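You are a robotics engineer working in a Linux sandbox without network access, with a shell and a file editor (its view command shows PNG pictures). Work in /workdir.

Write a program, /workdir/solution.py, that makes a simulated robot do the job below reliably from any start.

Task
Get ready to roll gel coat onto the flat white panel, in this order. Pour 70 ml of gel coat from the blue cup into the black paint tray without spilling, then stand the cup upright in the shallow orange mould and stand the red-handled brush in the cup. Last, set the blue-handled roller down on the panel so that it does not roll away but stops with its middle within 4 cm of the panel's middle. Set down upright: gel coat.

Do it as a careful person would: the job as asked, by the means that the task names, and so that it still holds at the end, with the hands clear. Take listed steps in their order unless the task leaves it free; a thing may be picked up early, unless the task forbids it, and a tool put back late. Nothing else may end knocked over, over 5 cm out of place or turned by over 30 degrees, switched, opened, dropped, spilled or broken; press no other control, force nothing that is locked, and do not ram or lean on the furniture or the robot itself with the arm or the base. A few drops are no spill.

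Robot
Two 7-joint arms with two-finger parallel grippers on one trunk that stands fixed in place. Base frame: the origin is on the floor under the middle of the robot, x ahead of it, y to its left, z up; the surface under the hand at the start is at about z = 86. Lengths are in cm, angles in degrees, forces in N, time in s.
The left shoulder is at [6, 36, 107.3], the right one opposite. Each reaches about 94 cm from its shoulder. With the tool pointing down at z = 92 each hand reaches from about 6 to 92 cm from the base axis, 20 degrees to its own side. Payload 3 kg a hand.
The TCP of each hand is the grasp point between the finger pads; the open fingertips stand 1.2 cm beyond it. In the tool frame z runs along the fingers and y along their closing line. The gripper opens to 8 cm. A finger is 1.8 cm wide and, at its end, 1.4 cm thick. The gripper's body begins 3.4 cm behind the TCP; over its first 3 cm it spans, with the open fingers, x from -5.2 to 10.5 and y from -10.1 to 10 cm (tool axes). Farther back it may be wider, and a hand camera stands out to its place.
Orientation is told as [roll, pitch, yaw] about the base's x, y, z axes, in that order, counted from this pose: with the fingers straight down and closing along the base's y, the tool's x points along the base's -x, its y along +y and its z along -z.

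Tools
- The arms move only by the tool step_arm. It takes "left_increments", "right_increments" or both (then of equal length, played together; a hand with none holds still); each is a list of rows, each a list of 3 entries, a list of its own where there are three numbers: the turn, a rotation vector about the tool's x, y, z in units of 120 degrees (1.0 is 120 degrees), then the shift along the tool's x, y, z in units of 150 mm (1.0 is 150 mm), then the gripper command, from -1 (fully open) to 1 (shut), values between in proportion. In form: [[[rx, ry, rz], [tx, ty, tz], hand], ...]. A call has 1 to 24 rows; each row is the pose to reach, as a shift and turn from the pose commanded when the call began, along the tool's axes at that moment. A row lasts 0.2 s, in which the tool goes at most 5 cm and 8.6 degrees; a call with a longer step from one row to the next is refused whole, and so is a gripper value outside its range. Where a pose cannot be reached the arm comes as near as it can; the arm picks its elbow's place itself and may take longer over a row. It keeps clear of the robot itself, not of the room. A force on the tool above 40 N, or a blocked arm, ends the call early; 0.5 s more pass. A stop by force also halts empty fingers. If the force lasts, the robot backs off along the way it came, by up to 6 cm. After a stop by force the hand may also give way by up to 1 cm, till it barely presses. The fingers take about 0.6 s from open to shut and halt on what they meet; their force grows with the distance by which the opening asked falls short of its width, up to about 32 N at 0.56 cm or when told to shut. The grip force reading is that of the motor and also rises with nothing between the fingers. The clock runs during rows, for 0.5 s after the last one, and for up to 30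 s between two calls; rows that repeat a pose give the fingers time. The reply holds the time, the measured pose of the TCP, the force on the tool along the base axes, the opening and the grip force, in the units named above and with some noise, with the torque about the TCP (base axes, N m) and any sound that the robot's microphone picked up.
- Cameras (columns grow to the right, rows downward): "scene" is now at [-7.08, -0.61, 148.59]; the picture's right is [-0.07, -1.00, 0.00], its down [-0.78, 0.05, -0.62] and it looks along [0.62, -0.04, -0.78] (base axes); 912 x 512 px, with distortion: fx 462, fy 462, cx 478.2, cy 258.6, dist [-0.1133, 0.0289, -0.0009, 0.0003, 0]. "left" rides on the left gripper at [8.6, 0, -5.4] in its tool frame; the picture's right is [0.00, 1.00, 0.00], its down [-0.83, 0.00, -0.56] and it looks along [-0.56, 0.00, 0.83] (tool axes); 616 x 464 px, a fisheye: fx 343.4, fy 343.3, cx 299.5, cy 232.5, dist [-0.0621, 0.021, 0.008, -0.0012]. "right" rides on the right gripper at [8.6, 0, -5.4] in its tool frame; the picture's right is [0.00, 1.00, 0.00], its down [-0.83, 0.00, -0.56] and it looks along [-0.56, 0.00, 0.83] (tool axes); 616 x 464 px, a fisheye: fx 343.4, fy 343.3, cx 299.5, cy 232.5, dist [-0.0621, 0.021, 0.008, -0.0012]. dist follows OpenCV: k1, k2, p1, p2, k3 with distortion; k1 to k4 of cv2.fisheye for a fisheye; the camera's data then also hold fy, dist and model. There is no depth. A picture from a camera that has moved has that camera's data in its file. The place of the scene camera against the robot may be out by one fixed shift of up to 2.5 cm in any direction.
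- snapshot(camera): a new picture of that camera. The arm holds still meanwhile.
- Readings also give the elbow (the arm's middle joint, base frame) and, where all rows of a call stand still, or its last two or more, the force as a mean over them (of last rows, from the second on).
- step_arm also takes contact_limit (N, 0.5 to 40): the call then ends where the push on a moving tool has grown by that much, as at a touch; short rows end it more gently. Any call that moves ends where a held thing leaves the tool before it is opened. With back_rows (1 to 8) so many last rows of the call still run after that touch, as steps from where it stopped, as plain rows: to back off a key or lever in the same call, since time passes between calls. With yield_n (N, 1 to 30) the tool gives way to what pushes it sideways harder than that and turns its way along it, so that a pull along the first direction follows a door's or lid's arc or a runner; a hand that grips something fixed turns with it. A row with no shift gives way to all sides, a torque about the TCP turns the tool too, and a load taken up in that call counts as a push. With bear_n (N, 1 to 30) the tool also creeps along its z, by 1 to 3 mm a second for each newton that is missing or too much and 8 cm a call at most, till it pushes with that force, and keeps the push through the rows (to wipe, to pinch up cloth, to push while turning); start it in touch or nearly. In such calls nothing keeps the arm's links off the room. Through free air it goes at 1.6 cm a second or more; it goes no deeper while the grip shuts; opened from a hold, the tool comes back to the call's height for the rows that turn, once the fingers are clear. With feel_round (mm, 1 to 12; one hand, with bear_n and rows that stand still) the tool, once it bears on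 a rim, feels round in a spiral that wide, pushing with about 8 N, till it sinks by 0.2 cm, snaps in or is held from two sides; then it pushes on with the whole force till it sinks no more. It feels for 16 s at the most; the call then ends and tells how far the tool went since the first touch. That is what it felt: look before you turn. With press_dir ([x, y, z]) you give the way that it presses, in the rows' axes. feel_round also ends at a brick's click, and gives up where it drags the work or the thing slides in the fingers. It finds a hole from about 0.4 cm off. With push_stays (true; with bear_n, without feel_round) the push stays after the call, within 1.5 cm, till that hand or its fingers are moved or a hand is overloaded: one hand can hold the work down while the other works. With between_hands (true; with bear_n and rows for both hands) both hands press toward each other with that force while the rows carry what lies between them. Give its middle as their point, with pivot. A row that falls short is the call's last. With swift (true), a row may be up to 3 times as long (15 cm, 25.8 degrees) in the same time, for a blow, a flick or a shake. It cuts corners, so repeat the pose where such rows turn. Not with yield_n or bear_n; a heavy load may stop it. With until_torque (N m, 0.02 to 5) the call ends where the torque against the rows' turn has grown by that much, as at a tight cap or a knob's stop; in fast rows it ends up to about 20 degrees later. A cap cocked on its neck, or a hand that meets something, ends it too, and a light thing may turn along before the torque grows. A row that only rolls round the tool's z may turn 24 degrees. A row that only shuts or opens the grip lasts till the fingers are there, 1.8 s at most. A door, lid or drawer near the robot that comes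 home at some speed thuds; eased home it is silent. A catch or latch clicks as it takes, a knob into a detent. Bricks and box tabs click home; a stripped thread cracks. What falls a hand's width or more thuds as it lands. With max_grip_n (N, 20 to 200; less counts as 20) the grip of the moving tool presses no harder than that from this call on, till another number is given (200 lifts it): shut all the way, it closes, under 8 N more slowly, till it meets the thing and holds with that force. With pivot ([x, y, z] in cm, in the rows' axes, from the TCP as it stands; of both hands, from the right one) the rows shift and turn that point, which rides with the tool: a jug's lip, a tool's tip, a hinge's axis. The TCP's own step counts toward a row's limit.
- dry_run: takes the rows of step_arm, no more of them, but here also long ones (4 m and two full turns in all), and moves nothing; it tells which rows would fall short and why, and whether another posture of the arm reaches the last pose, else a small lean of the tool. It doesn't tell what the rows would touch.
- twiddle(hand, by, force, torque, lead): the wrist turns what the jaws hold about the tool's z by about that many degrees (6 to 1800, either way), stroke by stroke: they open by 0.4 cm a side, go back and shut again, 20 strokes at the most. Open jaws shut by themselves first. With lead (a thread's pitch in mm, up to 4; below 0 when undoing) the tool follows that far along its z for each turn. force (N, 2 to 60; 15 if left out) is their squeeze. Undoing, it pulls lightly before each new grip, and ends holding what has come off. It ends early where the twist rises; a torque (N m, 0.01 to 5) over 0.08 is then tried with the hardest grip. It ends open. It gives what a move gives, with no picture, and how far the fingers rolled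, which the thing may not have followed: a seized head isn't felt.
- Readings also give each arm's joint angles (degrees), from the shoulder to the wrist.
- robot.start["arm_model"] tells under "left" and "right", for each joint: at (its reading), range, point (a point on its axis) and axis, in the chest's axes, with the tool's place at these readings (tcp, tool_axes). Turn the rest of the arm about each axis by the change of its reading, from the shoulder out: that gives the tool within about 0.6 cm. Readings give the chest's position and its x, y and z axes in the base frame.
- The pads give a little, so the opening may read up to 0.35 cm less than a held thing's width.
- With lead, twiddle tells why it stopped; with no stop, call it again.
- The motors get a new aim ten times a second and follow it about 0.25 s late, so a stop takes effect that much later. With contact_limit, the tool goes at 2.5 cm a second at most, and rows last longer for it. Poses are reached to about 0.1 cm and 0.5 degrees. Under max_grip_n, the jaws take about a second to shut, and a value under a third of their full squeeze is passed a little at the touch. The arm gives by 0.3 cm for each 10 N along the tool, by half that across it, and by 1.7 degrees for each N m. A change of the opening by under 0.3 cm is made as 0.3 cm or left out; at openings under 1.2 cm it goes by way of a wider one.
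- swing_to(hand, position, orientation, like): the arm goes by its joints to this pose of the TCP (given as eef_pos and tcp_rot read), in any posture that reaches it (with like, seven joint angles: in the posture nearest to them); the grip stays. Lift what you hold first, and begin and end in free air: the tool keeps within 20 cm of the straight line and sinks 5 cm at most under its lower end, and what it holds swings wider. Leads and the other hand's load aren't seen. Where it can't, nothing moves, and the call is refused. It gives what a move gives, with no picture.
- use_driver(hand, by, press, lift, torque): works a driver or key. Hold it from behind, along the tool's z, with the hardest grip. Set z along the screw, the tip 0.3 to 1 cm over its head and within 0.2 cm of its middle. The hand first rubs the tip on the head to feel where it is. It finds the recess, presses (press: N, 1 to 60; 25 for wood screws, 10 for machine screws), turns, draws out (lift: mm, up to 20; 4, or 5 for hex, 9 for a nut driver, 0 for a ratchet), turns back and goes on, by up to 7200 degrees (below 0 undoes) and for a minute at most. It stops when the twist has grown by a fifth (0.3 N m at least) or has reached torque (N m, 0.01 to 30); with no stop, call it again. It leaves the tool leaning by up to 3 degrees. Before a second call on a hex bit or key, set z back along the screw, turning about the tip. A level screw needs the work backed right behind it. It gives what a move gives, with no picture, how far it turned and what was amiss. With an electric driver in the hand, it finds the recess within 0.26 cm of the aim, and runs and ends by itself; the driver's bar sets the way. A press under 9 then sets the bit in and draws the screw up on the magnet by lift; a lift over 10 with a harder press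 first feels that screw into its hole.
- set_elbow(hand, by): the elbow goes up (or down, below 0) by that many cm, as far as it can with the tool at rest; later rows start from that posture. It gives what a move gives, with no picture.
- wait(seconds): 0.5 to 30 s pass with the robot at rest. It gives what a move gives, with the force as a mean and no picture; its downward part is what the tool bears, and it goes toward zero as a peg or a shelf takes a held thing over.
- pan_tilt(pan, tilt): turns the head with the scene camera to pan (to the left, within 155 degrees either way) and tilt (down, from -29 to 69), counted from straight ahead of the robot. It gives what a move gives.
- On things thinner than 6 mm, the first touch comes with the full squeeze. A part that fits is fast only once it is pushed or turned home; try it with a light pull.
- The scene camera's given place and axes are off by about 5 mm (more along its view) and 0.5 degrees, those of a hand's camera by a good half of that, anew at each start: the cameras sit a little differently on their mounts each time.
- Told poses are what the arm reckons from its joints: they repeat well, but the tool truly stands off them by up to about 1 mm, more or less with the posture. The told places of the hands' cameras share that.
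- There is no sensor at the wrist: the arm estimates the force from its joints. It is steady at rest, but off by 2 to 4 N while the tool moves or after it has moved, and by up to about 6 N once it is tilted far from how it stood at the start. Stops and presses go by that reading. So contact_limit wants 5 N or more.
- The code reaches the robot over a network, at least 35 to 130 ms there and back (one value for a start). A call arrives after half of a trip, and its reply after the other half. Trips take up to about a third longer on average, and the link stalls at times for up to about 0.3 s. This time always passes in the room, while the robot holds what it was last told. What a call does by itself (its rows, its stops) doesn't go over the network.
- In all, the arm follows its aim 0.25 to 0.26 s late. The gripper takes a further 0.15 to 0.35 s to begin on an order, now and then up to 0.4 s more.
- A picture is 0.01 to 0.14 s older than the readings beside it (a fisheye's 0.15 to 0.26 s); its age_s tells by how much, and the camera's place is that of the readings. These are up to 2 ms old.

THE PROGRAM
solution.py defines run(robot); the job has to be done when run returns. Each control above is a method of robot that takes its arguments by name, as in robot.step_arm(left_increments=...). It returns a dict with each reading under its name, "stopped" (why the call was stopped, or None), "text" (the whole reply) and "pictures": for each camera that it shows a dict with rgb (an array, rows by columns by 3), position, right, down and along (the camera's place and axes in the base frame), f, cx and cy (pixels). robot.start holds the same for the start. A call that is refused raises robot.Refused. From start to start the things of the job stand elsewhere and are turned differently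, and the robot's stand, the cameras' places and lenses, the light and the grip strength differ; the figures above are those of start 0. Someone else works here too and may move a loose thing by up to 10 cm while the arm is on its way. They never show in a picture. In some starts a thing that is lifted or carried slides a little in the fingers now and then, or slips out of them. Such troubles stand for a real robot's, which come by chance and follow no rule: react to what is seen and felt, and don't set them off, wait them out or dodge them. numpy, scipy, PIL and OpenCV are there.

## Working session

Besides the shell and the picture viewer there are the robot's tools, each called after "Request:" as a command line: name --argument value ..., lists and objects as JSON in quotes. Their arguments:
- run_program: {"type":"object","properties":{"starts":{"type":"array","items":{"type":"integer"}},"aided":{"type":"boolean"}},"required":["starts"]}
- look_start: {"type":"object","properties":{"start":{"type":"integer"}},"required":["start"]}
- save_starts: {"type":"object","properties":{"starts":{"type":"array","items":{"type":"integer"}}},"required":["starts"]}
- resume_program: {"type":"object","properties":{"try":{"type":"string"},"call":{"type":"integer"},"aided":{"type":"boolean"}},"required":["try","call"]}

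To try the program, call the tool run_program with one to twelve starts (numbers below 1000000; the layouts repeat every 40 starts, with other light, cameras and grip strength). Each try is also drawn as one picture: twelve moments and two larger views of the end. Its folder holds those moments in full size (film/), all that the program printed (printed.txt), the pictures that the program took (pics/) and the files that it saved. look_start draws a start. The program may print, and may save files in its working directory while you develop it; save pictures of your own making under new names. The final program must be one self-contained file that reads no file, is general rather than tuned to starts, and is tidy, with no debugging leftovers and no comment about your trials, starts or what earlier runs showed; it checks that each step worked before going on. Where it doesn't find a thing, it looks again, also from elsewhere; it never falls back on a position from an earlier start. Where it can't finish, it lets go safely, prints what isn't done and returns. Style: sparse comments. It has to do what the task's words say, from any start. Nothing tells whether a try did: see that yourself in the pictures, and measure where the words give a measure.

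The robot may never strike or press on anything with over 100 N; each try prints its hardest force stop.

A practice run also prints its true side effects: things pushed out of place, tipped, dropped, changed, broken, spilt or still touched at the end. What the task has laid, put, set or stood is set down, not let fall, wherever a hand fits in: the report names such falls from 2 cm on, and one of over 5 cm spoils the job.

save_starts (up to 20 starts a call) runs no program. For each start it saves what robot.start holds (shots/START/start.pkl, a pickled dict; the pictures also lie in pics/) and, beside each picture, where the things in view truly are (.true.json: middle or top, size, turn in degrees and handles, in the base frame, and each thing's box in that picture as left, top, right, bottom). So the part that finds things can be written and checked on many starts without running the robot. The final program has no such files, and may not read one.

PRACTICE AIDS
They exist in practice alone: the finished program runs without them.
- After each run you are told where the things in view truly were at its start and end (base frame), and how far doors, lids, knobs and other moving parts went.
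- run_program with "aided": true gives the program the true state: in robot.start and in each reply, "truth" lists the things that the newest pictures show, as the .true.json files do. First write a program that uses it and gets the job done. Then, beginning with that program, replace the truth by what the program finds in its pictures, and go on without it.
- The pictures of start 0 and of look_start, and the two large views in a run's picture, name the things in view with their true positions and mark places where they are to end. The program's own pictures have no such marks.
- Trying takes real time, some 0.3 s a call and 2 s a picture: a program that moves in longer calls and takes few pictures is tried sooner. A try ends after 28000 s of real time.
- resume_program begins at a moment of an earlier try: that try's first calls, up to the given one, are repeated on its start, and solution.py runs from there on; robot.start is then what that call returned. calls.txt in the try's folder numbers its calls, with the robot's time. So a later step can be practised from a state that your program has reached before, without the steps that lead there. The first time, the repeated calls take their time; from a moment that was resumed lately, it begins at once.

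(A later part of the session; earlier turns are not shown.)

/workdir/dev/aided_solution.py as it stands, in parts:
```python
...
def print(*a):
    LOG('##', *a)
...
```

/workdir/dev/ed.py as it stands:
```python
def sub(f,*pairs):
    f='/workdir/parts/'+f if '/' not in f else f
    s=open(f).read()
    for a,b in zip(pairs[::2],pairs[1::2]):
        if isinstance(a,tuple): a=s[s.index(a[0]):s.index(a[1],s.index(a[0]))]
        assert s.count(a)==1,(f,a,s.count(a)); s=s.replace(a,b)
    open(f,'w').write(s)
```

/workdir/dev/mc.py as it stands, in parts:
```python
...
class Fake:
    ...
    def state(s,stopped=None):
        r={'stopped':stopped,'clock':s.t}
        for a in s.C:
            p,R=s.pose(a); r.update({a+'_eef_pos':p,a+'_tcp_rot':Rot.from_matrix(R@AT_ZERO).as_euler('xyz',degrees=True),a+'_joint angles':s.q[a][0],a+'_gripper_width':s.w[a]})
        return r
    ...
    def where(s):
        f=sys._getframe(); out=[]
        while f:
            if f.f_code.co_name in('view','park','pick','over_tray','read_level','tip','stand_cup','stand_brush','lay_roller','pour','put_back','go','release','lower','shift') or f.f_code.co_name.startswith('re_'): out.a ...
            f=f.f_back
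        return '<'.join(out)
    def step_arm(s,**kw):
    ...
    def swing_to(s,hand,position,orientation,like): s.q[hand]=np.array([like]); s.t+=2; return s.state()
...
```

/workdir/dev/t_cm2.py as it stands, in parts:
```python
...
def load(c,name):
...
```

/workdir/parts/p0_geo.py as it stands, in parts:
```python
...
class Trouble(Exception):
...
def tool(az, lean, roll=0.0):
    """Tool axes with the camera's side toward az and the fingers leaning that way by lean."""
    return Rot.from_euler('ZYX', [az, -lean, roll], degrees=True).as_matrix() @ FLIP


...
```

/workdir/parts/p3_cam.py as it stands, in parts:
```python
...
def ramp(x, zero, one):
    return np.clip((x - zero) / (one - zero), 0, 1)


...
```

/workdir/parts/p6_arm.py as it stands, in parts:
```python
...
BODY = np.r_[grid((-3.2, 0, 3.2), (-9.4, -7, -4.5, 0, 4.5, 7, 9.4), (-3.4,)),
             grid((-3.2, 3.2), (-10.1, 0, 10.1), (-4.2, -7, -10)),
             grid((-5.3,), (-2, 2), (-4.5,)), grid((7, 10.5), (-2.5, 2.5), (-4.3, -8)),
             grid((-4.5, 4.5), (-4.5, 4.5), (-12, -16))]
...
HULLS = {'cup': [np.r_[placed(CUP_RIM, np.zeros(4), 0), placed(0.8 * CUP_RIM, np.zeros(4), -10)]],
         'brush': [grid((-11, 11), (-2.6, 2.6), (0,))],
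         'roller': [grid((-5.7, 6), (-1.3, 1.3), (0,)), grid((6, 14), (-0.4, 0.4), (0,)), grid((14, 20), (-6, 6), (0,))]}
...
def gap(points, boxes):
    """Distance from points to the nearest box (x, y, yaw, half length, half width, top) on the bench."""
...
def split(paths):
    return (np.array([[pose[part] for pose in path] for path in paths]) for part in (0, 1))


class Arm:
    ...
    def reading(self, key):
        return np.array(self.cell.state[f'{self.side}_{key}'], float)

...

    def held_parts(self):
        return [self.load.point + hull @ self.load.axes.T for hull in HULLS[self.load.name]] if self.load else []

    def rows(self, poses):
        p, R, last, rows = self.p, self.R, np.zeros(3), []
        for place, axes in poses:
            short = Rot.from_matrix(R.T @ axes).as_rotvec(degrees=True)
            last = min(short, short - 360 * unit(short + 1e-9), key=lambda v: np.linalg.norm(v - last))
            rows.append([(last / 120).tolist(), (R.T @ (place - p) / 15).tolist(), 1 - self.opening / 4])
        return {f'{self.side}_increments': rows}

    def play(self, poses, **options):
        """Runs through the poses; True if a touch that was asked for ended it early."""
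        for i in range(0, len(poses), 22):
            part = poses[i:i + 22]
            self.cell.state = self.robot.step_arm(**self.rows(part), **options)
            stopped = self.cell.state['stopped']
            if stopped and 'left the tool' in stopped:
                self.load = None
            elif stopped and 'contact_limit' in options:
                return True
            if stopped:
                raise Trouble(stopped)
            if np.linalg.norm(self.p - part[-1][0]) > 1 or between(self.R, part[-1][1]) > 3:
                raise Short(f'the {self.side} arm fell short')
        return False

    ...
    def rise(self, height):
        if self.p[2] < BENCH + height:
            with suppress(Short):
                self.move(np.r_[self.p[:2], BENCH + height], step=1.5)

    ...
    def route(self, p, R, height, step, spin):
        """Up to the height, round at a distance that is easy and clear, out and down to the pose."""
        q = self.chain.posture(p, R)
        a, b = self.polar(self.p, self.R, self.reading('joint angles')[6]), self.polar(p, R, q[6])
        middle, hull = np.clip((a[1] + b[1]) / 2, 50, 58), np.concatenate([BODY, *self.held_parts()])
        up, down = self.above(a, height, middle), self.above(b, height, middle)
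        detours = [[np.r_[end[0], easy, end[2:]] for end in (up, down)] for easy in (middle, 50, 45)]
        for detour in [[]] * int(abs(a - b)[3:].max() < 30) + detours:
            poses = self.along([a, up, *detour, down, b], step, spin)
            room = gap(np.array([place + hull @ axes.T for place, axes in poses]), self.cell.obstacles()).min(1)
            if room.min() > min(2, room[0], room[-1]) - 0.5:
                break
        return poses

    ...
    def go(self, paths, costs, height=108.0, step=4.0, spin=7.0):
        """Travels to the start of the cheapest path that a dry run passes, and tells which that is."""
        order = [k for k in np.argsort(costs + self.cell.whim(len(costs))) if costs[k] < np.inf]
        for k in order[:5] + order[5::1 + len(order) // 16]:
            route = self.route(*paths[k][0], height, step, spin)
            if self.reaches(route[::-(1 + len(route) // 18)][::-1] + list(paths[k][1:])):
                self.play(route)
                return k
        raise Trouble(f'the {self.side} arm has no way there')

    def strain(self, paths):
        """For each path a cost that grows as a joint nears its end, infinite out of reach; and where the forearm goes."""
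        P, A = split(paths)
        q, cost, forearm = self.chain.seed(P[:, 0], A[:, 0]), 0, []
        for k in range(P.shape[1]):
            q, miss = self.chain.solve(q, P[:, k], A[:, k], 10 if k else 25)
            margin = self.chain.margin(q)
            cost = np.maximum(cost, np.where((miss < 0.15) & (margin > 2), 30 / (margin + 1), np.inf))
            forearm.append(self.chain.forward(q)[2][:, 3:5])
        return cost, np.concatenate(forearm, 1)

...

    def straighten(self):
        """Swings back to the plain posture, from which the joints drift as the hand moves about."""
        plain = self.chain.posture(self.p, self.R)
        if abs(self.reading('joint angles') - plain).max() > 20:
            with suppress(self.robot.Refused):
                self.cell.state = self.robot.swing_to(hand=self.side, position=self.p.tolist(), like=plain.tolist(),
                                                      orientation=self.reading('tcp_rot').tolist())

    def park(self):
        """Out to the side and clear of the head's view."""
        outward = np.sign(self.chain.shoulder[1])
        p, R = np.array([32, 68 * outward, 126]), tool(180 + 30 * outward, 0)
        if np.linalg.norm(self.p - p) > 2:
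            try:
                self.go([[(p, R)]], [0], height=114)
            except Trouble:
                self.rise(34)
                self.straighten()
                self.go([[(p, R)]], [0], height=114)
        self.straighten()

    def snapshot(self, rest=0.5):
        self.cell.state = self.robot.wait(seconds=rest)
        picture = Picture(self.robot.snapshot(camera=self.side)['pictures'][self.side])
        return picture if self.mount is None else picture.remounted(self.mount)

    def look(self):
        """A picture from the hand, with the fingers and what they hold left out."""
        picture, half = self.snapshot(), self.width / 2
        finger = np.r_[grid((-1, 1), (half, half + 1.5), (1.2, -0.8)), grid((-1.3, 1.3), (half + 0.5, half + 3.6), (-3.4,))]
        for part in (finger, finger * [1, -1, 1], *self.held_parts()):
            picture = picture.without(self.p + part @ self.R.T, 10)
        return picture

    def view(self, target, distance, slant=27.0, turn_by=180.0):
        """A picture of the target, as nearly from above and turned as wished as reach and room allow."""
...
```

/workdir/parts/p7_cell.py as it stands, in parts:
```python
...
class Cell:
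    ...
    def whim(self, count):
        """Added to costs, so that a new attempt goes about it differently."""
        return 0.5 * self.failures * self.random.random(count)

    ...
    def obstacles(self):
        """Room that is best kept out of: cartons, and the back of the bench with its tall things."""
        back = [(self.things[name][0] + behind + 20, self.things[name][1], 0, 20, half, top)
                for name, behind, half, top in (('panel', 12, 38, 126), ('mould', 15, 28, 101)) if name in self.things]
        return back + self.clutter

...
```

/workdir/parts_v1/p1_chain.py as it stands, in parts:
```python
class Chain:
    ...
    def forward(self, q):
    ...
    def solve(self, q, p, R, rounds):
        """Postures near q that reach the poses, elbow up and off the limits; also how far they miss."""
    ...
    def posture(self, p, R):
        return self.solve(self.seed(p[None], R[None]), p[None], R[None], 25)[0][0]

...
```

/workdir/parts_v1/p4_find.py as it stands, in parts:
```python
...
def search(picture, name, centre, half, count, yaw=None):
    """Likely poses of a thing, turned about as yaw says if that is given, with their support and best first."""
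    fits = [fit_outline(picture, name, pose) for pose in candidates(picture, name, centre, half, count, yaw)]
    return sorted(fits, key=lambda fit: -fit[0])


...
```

View /workdir/dev/a.png

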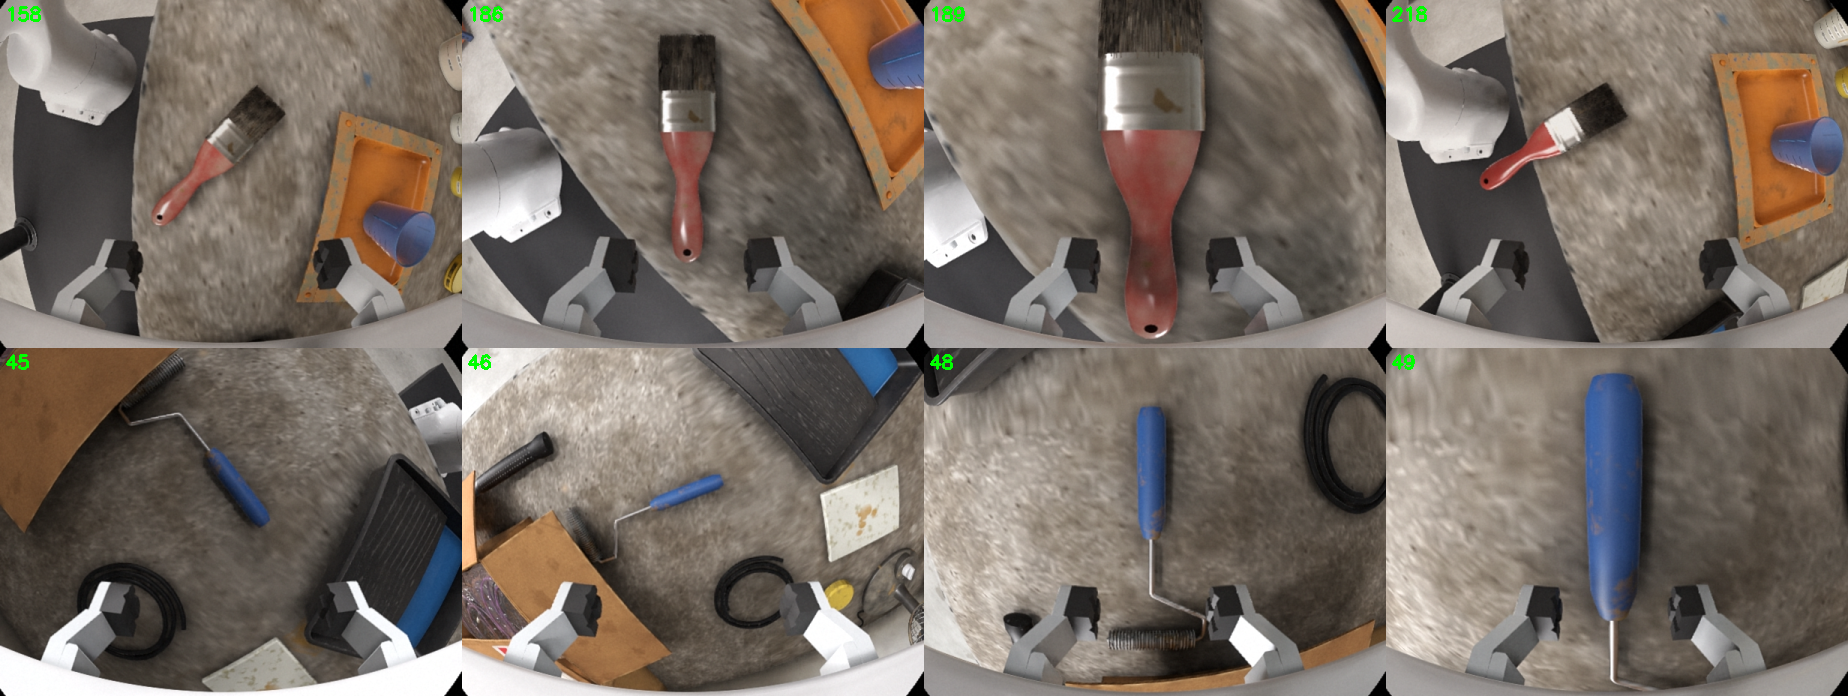

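```bash
cd /workdir; python - <<'EOF'
import glob,re
for f in sorted(glob.glob('runs/0[0-9][0-9]_*/log.txt')):
    L=open(f).read().split('\n')
    for i,l in enumerate(L):
        if 'left the tool' in l and 'step_arm' in l:
            prev=[x for x in L[:i] if 'set_jaws' in x and 'step_arm' in x]
            before=[x for x in L[:i] if re.search(r'\] follow (brush|roller|cup) ',x)]
            after=[x for x in L[i:] if re.search(r'\] spot ',x) and before and before[-1].split('follow ')[1].split()[0]+' [' in x]
            t=float(l[1:7]); t0=float(prev[-1][1:7]) if prev else 0
            print(f[5:-8],'dt %.1f'%(t-t0),re.search(r'row \d+',l)[0],re.search(r'\S+ \[.*?\]',l[20:])[0][-50:],'|',before and before[-1].split('follow ')[1].split('{')[0].replace('True ','')[:45]+'->',after and after[0].split('{')[1][:60])
EOF
sed -n 60,140p dev/mc.py
```

```text
012_start0 dt 1.8 row 7 play<move<pick<take_cup [ 50.64  16.92 100.39] | cup [50.65 17.21 86.    0.  ] -> []
013_start0 dt 3.5 row 4 play<move<stand_brush [ 34.05  36.2  100.5 ] | brush [ 33.96  32.35  86.   268.63] -> 'centre': [34.5, 33.1, 86.8], 'yaw': -92.0, 'tilt': 0} (0.3s
013_start0 dt 3.8 row 4 play<move<stand_brush [ 34.51  36.69 101.71] | brush [ 34.4   32.92  86.   267.89] -> 'centre': [35.7, 33.1, 86.8], 'yaw': -89.0, 'tilt': 0} (0.2s
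013_start0 dt 5.6 row 4 play<go<lay_roller [ 57.08 -44.82 106.95] | roller [ 50.56 -46.38  86.   333.85] -> 'centre': [59.9, -46.7, 87.2], 'yaw': -28.0, 'tilt': 0} (0.1
014_start4 dt 6.6 row 20 play<go<stand_brush [ 36.75  12.95 114.51] | brush [ 30.55  12.58  86.   313.93] -> 'centre': [34.4, 18.0, 86.8], 'yaw': -73.0, 'tilt': 0} (0.1s
014_start7 dt 3.1 row 4 play<go<carry<lay_roller [ 45.59 -38.33 102.93] | roller [ 45.78 -34.71  86.   268.71] -> 'centre': [45.9, -41.2, 87.2], 'yaw': -90.0, 'tilt': 0} (0.1
014_start7 dt 1.5 row 6 play<move<pick<pick_handle [ 45.51 -37.44  92.69] | roller [ 45.48 -33.84  86.   270.24] -> 'centre': [45.9, -41.3, 87.2], 'yaw': -85.0, 'tilt': 0} (0.1
015_start11 dt 1.5 row 6 play<move<pick<pick_handle [ 37.41 -50.5   92.47] | roller [ 34.75 -52.96  86.    42.58] -> 'centre': [39.5, -47.6, 87.2], 'yaw': 42.0, 'tilt': 0} (0.0s
015_start9 dt 2.2 row 8 play<move<pick<take_cup [ 45.95   9.25 101.73] | cup [45.94  9.46 86.    0.  ] -> 'centre': [46.5, 8.7, 91.0], 'yaw': 1.0, 'tilt': 0} (0.0s)
017_start44 dt 1.5 row 5 play<move<pick<take_cup [45.02 21.61 98.95] | cup [45.17 21.46 86.    0.  ] -> 'centre': [45.0, 21.8, 91.0], 'yaw': -87.0, 'tilt': 0} (0.0s
018_start56 dt 1.8 row 6 play<move<pick<take_cup [53.35 20.15 99.91] | cup [53.38 20.35 86.    0.  ] -> 'centre': [53.0, 20.0, 91.0], 'yaw': -88.0, 'tilt': 0} (0.1s
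020_start17 dt 1.9 row 6 play<move<pick<take_cup [69.59  1.03 99.52] | cup [69.76  1.27 86.    0.  ] -> 'centre': [69.5, 1.4, 91.0], 'yaw': -153.0, 'tilt': 0} (0.0s
020_start17 dt 1.8 row 7 play<move<pick<pick_handle [34.37  9.01 94.15] | brush [33.79 12.75 86.   98.92] -> 'centre': [34.0, 12.2, 86.8], 'yaw': 99.0, 'tilt': 0} (0.1s)
020_start17 dt 1.9 row 7 play<move<pick<pick_handle [34.57  8.18 94.46] | brush [34.14 11.97 86.   97.74] -> 'centre': [34.1, 11.4, 86.8], 'yaw': 98.0, 'tilt': 0} (0.1s)
022_start20 dt 2.0 row 8 play<move<pick<take_cup [ 44.04  18.31 101.33] | cup [44.11 18.54 86.    0.  ] -> 'centre': [45.0, 18.3, 91.0], 'yaw': -167.0, 'tilt': 0} (0.1
022_start20 dt 1.5 row 6 play<move<pick<pick_handle [ 55.02 -41.    93.51] | roller [ 51.83 -39.45  86.   334.32] -> 'centre': [59.3, -42.1, 87.2], 'yaw': -24.0, 'tilt': 0} (0.1
022_start24 dt 1.7 row 7 play<move<pick<pick_handle [27.28 28.7  93.38] | brush [ 27.8   24.94  86.   277.42] -> 'centre': [27.1, 26.1, 86.8], 'yaw': -78.0, 'tilt': 0} (0.2s
        a,rows=s.rowsof(kw); p,R=s.pose(a); q=s.q[a]; last=np.zeros(6)
        if len(rows)>24: raise s.Refused('rows')
        for i,(rv,t,g) in enumerate(rows):
            x=np.r_[np.array(rv)*120,np.array(t)*15]; n=int(max(np.linalg.norm((x-last)[:3])/9,np.linalg.norm((x-last)[3:])/5))+1
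            for y in np.linspace(last,x,n+1)[1:]: q,e=s.ik(a,q,p+R@y[3:],R@Rot.from_rotvec(y[:3],degrees=True).as_matrix())
            last=x
            t_,R_,*_=s.C[a].forward(q)
            if np.linalg.norm((t_[0]+BODY@R_[0].T-s.C[a].shoulder*[1,-1,1])[:,:2],axis=1).min()<14.8: e=9
            if e>0.3: s.log.append(f'dry short {i}/{len(rows)} {q[0].round()} {s.where()}'); return {'would fall short':1}
        return {}
    def where(s):
        f=sys._getframe(); out=[]
        while f:
            if f.f_code.co_name in('view','park','pick','over_tray','read_level','tip','stand_cup','stand_brush','lay_roller','pour','put_back','go','release','lower','shift') or f.f_code.co_name.startswith('re_'): out.append(f.f_code.co_name)
            f=f.f_back
        return '<'.join(out)
    def step_arm(s,**kw):
        a,rows=s.rowsof(kw); p,R=s.pose(a); lp,lR=p,R; arm=s.job.arms[a=='right']; wh=s.where()
        if len(rows)>24: raise s.Refused('rows')
        for rv,t,g in rows:
            P,RR=p+R@np.array(t)*15,R@Rot.from_rotvec(np.array(rv)*120,degrees=True).as_matrix()
            if np.linalg.norm(P-lp)>5 or between(lR,RR)>8.6: raise s.Refused('row too long %.1f %.1f'%(np.linalg.norm(P-lp),between(lR,RR)))
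            lp,lR=P,RR; s.q[a],e=s.ik(a,s.q[a],P,RR); s.t+=0.2
            if e>0.5: s.log.append(f'short {e:.1f} {s.q[a][0].round()} {wh}')
            s.check(a,arm,wh)
        s.t+=1; want=4*(1-g)
        if want==0 and a not in s.held:
            n=min(('cup','brush','roller'),key=lambda n:np.linalg.norm((s.W[n][:3]-lp)[:2])); pose=s.W[n]
            s.held[a]=n,(pose[:3]-lp)@lR,lR.T@turn(UP,pose[3]); s.w[a]=7.1 if n=='cup' else 2.3
        elif want>0:
            s.w[a]=want; s.held.pop(a,None)
        return s.state()
    def check(s,a,arm,wh):
        t,R,pts,_=s.C[a].forward(s.q[a]); t,R,pts=t[0],R[0],pts[0]
        held=s.held.get(a,[None])[0]
        if held:
            _,o,A=s.held[a]; s.W[held]=np.r_[t+R@o,bearing(R@A[:,0])]; s.up=getattr(s,'up',{}); s.up[held]=abs((R@A)[2,0])>0.7
        boxes=dict(s.fix); boxes['bench']=(75,0,0,50,150,86)
        for n,pose in s.W.items():
            if n!=held: boxes[n]=(*s.W['cup'][:2],0,4,4,109) if n=='brush' and getattr(s,'up',{}).get(n) else box(n,pose)
        links=np.concatenate([np.linspace(pts[3],pts[5],5),[t-18*R[:,2]]])
        groups={'body':(t+BODY@R.T,0),'link':(links,7),'tips':(t+finger_points(s.w[a])@R.T,0)}
        if held and 'go' in wh and arm.load: groups['load']=(t+(arm.load.point+(grid((-5.7,6),(-1,1),(-1,)).tolist()+grid((19,),(-6,6),(-1,)).tolist() if held=='roller' else HULLS[held][0])@arm.load.axes.T)@R.T,0)
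        for g,(P,r) in groups.items():
            for n,b in boxes.items():
                if g=='tips' and (n in('bench','panel') or n in wh or 'go' not in wh and n in('cup','brush','roller')) or g=='body' and n=='cup' and 'stand_brush' not in wh and 'go' not in wh: continue
                if n=='brush' and 'release<stand_brush' in wh: continue
                d=gap(P,[b]).min()-r
                if d<0.3 and d<s.near.get((g,n),(9,))[0]: s.near[g,n]=(round(float(d),1),wh)
    def swing_to(s,hand,position,orientation,like): s.q[hand]=np.array([like]); s.t+=2; return s.state()
    def wait(s,seconds): s.t+=seconds; return s.state()
    def pan_tilt(s,**k): return s.state()
class Sim(Job):
    amount=134.
    def truth(s,n): return s.robot.W['cup' if n=='cup in mould' else n]*[1,1,0,1]+[0,0,s.foot(n,s.robot.W['cup' if n=='cup in mould' else n]),0]
    def survey(s,p): s.things={n:s.truth(n) for n in s.robot.W}
    def head_picture(s): return None
    def guesses(s,n):
        yield from [s.things.pop(n)[:3]]*2
        s.robot.log.insert(0,'GUESS '+n)
        yield from [s.truth(n)[:3]]*2
    def cup_from_head(s): return None
    def spot(s,p,n,place): return s.truth(n)
    def follow(s,n,*a,**k): return True
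    def note_cartons(s,*a):
        x,y,yaw,l,w,top=s.robot.fix['flap']; s.clutter=[(x,y,yaw,l+1,w+1,102)]
    def gauge(s,arm,*a): return SimpleNamespace(amount=s.amount,sure=True,slid=False,support=110)
    def lay(s,*a):
        if 'shift' in s.robot.where(): s.robot.near['shift',a[0].load.name]=a[0].side
        return Job.lay(s,*a)
    def tip(s,*a):
        if a[0].side=='right': s.robot.near['pour']='right'
        s.amount=74 if s.amount>100 else 64; return Job.tip(s,*a)
Arm.snapshot=lambda s,rest=0:None; Arm.look=lambda s:None
Arm.lower=lambda s,p,R,slack=1:s.move(p,R,2)
camera_mount=lambda *a:np.zeros(6)
_cal=Arm.calibrate
def cal(s,place):
    with suppress(AttributeError): _cal(s,place)
    return [None]*3
Arm.calibrate=cal
```

```bash
cd /workdir; cp -r parts parts_v2; python - <<'EOF'
import sys; sys.path.insert(0,'/workdir/dev')
from ed import sub
sub('p6_arm.py',
"""    def held_parts(self):
        return [self.load.point + hull @ self.load.axes.T for hull in HULLS[self.load.name]] if self.load else []
""", """    def held_parts(self):
        return [self.load.point + hull @ self.load.axes.T for hull in HULLS[self.load.name]] if self.load else []

    def sweep(self, places, axes):
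        \"\"\"Points on the hand and its load at each of these poses.\"\"\"
        return np.asarray(places)[:, None] + np.concatenate([BODY, *self.held_parts()]) @ np.swapaxes(axes, 1, 2)

    def heed(self, reply):
        \"\"\"Takes in the reply to a move; gives why the move was stopped, or None.\"\"\"
        self.cell.state = reply
        if self.load and (self.width < 1.5 or 'left the tool' in (reply['stopped'] or '')):
            name, self.load = self.load.name, None
            raise Trouble(f'the {name} slipped out')
        return reply['stopped']
""",
"""            self.cell.state = self.robot.step_arm(**self.rows(part), **options)
            stopped = self.cell.state['stopped']
            if stopped and 'left the tool' in stopped:
                self.load = None
            elif stopped and 'contact_limit' in options:
                return True
""", """            stopped = self.heed(self.robot.step_arm(**self.rows(part), **options))
            if stopped and 'contact_limit' in options:
                return True
""",
"""        middle, hull = np.clip((a[1] + b[1]) / 2, 50, 58), np.concatenate([BODY, *self.held_parts()])
""", """        middle = np.clip((a[1] + b[1]) / 2, 50, 58)
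""",
"""gap(np.array([place + hull @ axes.T for place, axes in poses]), self.cell.obstacles())""", """gap(self.sweep(*zip(*poses)), self.cell.obstacles())""",
"""        order = [k for k in np.argsort(costs + self.cell.whim(len(costs))) if costs[k] < np.inf]
""", """        self.straighten()
        order = [k for k in np.argsort(costs + self.cell.whim(len(costs))) if costs[k] < np.inf]
""",
"""                self.play(route)
                return k
        raise Trouble(f'the {self.side} arm has no way there')
""", """                for leg in np.array_split(np.arange(len(route)), 1 + len(route) // 15):
                    self.play([route[i] for i in leg])
                    self.straighten()
                return k
        raise Trouble(f'the {self.side} arm has no way there')

    def retreat(self, pose, height, step=4.0, spin=7.0):
        \"\"\"Travels to a pose, if need be after a wide swing of the joints high above the bench.\"\"\"
        try:
            self.go([[pose]], [0], height, step, spin)
        except Trouble:
            self.rise(36)
            self.straighten(10 if self.load and self.load.name == 'cup' else np.inf)
            self.go([[pose]], [0], height, step, spin)
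""",
"""        \"\"\"For each path a cost that grows as a joint nears its end, infinite out of reach; and where the forearm goes.\"\"\"
""", """        \"\"\"For each path a cost that grows near a joint's end or a straight wrist; and where the forearm goes.\"\"\"
""",
"""            cost = np.maximum(cost, np.where((miss < 0.15) & (margin > 2), 30 / (margin + 1), np.inf))
""", """            here = 30 / (margin + 1) + 1.2 * ramp(q[:, 5], 30, 5)
            cost = np.maximum(cost, np.where((miss < 0.15) & (margin > 2), here, np.inf))
""",
("    def straighten(self):", "    def snapshot(self"), '''    def stage(self, play):
        """A posture on the way to the plain one such that a swing there moves the hand by less than the play, or None."""
        p, R, q = self.p, self.R, self.reading('joint angles')
        plain = self.chain.posture(p, R)
        if abs(q - plain).max() > 20:
            for aim in (plain, *(self.chain.solve(q[None], p[None], R[None], rounds)[0][0] for rounds in (16, 9, 5, 4))):
                swept = self.sweep(*self.chain.forward(np.linspace(q, aim, 7))[:2])
                if abs(aim - q).max() > 6 and np.linalg.norm(swept - np.linspace(swept[0], swept[-1], 7), axis=-1).max() < play:
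                    return aim
        return None

    def straighten(self, play=1.2):
        """Swings back to the plain posture, from which the joints drift as the hand moves about."""
        pose = {'position': self.p.tolist(), 'orientation': self.reading('tcp_rot').tolist()}
        with suppress(self.robot.Refused):
            for _ in range(4):
                aim = self.stage(play)
                if aim is None or self.heed(self.robot.swing_to(hand=self.side, like=aim.tolist(), **pose)):
                    break

    def park(self):
        """Out to the side and clear of the head's view."""
        outward = np.sign(self.chain.shoulder[1])
        p, R = np.array([32, 68 * outward, 126]), tool(180 + 30 * outward, 0)
        if np.linalg.norm(self.p - p) > 2:
            self.retreat((p, R), 114)
        self.straighten(np.inf)

''',
"""        self.straighten()
        return self.look()
""", """        self.straighten(8)
        return self.look()
""")
EOF
cat dev/ed.py; sed -n 140,175p dev/mc.py
```

```text
def sub(f,*pairs):
    f='/workdir/parts/'+f if '/' not in f else f
    s=open(f).read()
    for a,b in zip(pairs[::2],pairs[1::2]):
        if isinstance(a,tuple): a=s[s.index(a[0]):s.index(a[1],s.index(a[0]))]
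        assert s.count(a)==1,(f,a,s.count(a)); s=s.replace(a,b)
    open(f,'w').write(s)
Arm.calibrate=cal
held_brush=lambda *a:None; brush_in_cup=lambda *a:True; Picture=lambda *a:None
_pb=Job.put_back
def one(a):
    k,seed=a; W=layout(k,seed); W0={n:v.copy() for n,v in W.items()}; r=Fake(k,W); r.start=dict(r.start); j=Sim(r); r.job=j; j.state=r.state(); fails=[]
    if os.environ.get('CUP'): j.stand_brush=lambda:None; j.lay_roller=lambda:None
    for n in ('pour','stand_cup','stand_brush','lay_roller'):
        def wrapd(fn=getattr(j,n),n=n):
            try: fn()
            except (Trouble,r.Refused) as e:
                import traceback; tb=traceback.extract_tb(e.__traceback__); fails.append(f'{n}: {e} @'+'>'.join(f.name for f in tb[1:]))
                if len(fails)>1: raise Lost('x')
                raise
        setattr(j,n,wrapd)
    out=io.StringIO()
    with contextlib.redirect_stdout(out): j.work()
    ok='All done' in out.getvalue()
    txt=f'{k:2d}/{seed} {"ok  " if ok else "FAIL"} t={r.t:.0f} {fails[:2] or ""} {r.near or ""} {r.log[:2] if fails else len(r.log) or ""}'
    if fails: txt+='\n      '+' '.join('%s(%.0f,%.0f,%.0f)'%(n[:2],*v[[0,1]],wrap(v[3])) for n,v in W0.items())
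    return ok,txt,bool(fails or r.near)
if __name__=='__main__':
    import multiprocessing as mp
    jobs=eval(sys.argv[1]); n=0
    with mp.Pool(2) as P:
        for ok,txt,odd in P.imap(one,jobs):
            n+=ok
            if odd or len(jobs)<8: print(txt,flush=True)
    print(n,'of',len(jobs))
```

Request:
save_starts --starts '[20,21,22,23,24]'

```text
shots/20: start.pkl, pics/000_scene.true.json, pics/000_right.true.json, pics/000_left.true.json
shots/21: start.pkl, pics/000_scene.true.json, pics/000_right.true.json, pics/000_left.true.json
shots/22: start.pkl, pics/000_scene.true.json, pics/000_right.true.json, pics/000_left.true.json
shots/23: start.pkl, pics/000_scene.true.json, pics/000_right.true.json, pics/000_left.true.json
shots/24: start.pkl, pics/000_scene.true.json, pics/000_right.true.json, pics/000_left.true.json
```

```bash
cd /workdir; wc -l parts/*; cat parts/p0_geo.py parts/p1_chain.py
```

```text
   62 parts/p0_geo.py
   53 parts/p1_chain.py
  129 parts/p3_cam.py
  132 parts/p4_find.py
  118 parts/p5_cup.py
  286 parts/p6_arm.py
  147 parts/p7_cell.py
  442 parts/p8_job.py
 1369 total
"""Pour gel coat, stand the cup in the mould and the brush in the cup, lay the roller on the panel."""
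import copy
import itertools
from collections import namedtuple
from contextlib import suppress

import cv2
import numpy as np
from scipy.ndimage import gaussian_filter1d
from scipy.spatial.transform import Rotation as Rot

UP = np.array([0.0, 0.0, 1.0])
BENCH = 86.0


class Trouble(Exception):
    pass


class Lost(Trouble):
    pass


class Short(Trouble):
    pass


def unit(v):
    return v / np.linalg.norm(v, axis=-1, keepdims=True)


def wrap(deg, period=360.0):
    return (deg + period / 2) % period - period / 2


def heading(deg):
    a = np.radians(deg)
    return np.stack([np.cos(a), np.sin(a), 0 * a], -1)


def bearing(v):
    return np.degrees(np.arctan2(v[..., 1], v[..., 0]))


def turn(axis, deg):
    return Rot.from_rotvec(deg * unit(np.asarray(axis, float)), degrees=True).as_matrix()


FLIP = np.diag([1.0, -1.0, -1.0])


def tool(az, lean, roll=0.0):
    """Tool axes with the camera's side toward az and the fingers leaning that way by lean."""
    return Rot.from_euler('ZYX', [az, -lean, roll], degrees=True).as_matrix() @ FLIP


def tool_angles(R):
    return Rot.from_matrix(R @ FLIP).as_euler('ZYX', degrees=True) * [1, -1, 1]


def between(Ra, Rb):
    return np.degrees(Rot.from_matrix(Ra.T @ Rb).magnitude())


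class Chain:
    """Kinematics of one arm, for many postures at once."""

    def __init__(self, start, side):
        model = start['arm_model'][side]
        chest, origin = np.array(start['chest axes'], float).T, np.array(start['chest position'], float)
        self.q0 = np.array(model['at'], float)
        self.lo, self.hi = np.array(model['range'], float).T
        self.points = np.array(model['point']) @ chest.T + origin
        self.axes = unit(np.array(model['axis']) @ chest.T)
        self.tcp = chest @ model['tcp'] + origin
        self.tool = chest @ np.array(model['tool_axes']).T
        self.shoulder = self.points[0]
        self.sense = -np.sign(self.axes[6] @ self.tool[:, 2])

    def forward(self, q):
        R, t = np.tile(np.eye(3), (len(q), 1, 1)), np.zeros((len(q), 3))
        points, axes = np.zeros((2, len(q), 7, 3))
        for i in range(7):
            points[:, i], axes[:, i] = R @ self.points[i] + t, R @ self.axes[i]
            R = R @ Rot.from_rotvec(np.outer(q[:, i] - self.q0[i], self.axes[i]), degrees=True).as_matrix()
            t = points[:, i] - R @ self.points[i]
        return R @ self.tcp + t, R @ self.tool, points, axes

    def seed(self, p, R):
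        rho = bearing(p - self.shoulder)
        az = np.array([tool_angles(r)[0] for r in R])
        q = np.tile([0.0, 25, 0, 100, 0, 50, 0], (len(p), 1))
        q[:, 0] = rho * self.axes[0, 2]
        q[:, 6] = wrap(self.sense * (az - rho - 180) + 45) - 45
        return q

    def solve(self, q, p, R, rounds):
        """Postures near q that reach the poses, elbow up and off the limits; also how far they miss."""
        for k in range(rounds + 1):
            tcp, axes_now, points, axes = self.forward(q)
            error = np.c_[(p - tcp) / 40, Rot.from_matrix(R @ axes_now.transpose(0, 2, 1)).as_rotvec()]
            if k == rounds:
                return q, 40 * np.linalg.norm(error, axis=1)
            J = np.concatenate([np.cross(axes, tcp[:, None] - points) / 40, axes], 2).transpose(0, 2, 1)
            inverse = J.transpose(0, 2, 1) @ np.linalg.inv(J @ J.transpose(0, 2, 1) + 1e-3 * np.eye(6))
            ease = np.clip(self.lo + 25 - q, 0, None) - np.clip(q - self.hi + 25, 0, None) - 0.15 * q * [0, 0, 1, 0, 0, 0, 0]
            ease *= k < rounds - 2
            step = ease + (inverse @ (np.degrees(error) - (J @ ease[..., None])[..., 0])[..., None])[..., 0]
            q = np.clip(q + step / np.maximum(1, abs(step).max(1, keepdims=True) / 20), self.lo, self.hi)

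    def posture(self, p, R):
        return self.solve(self.seed(p[None], R[None]), p[None], R[None], 25)[0][0]

    def margin(self, q):
        return np.minimum(q - self.lo, self.hi - q).min(1)
```

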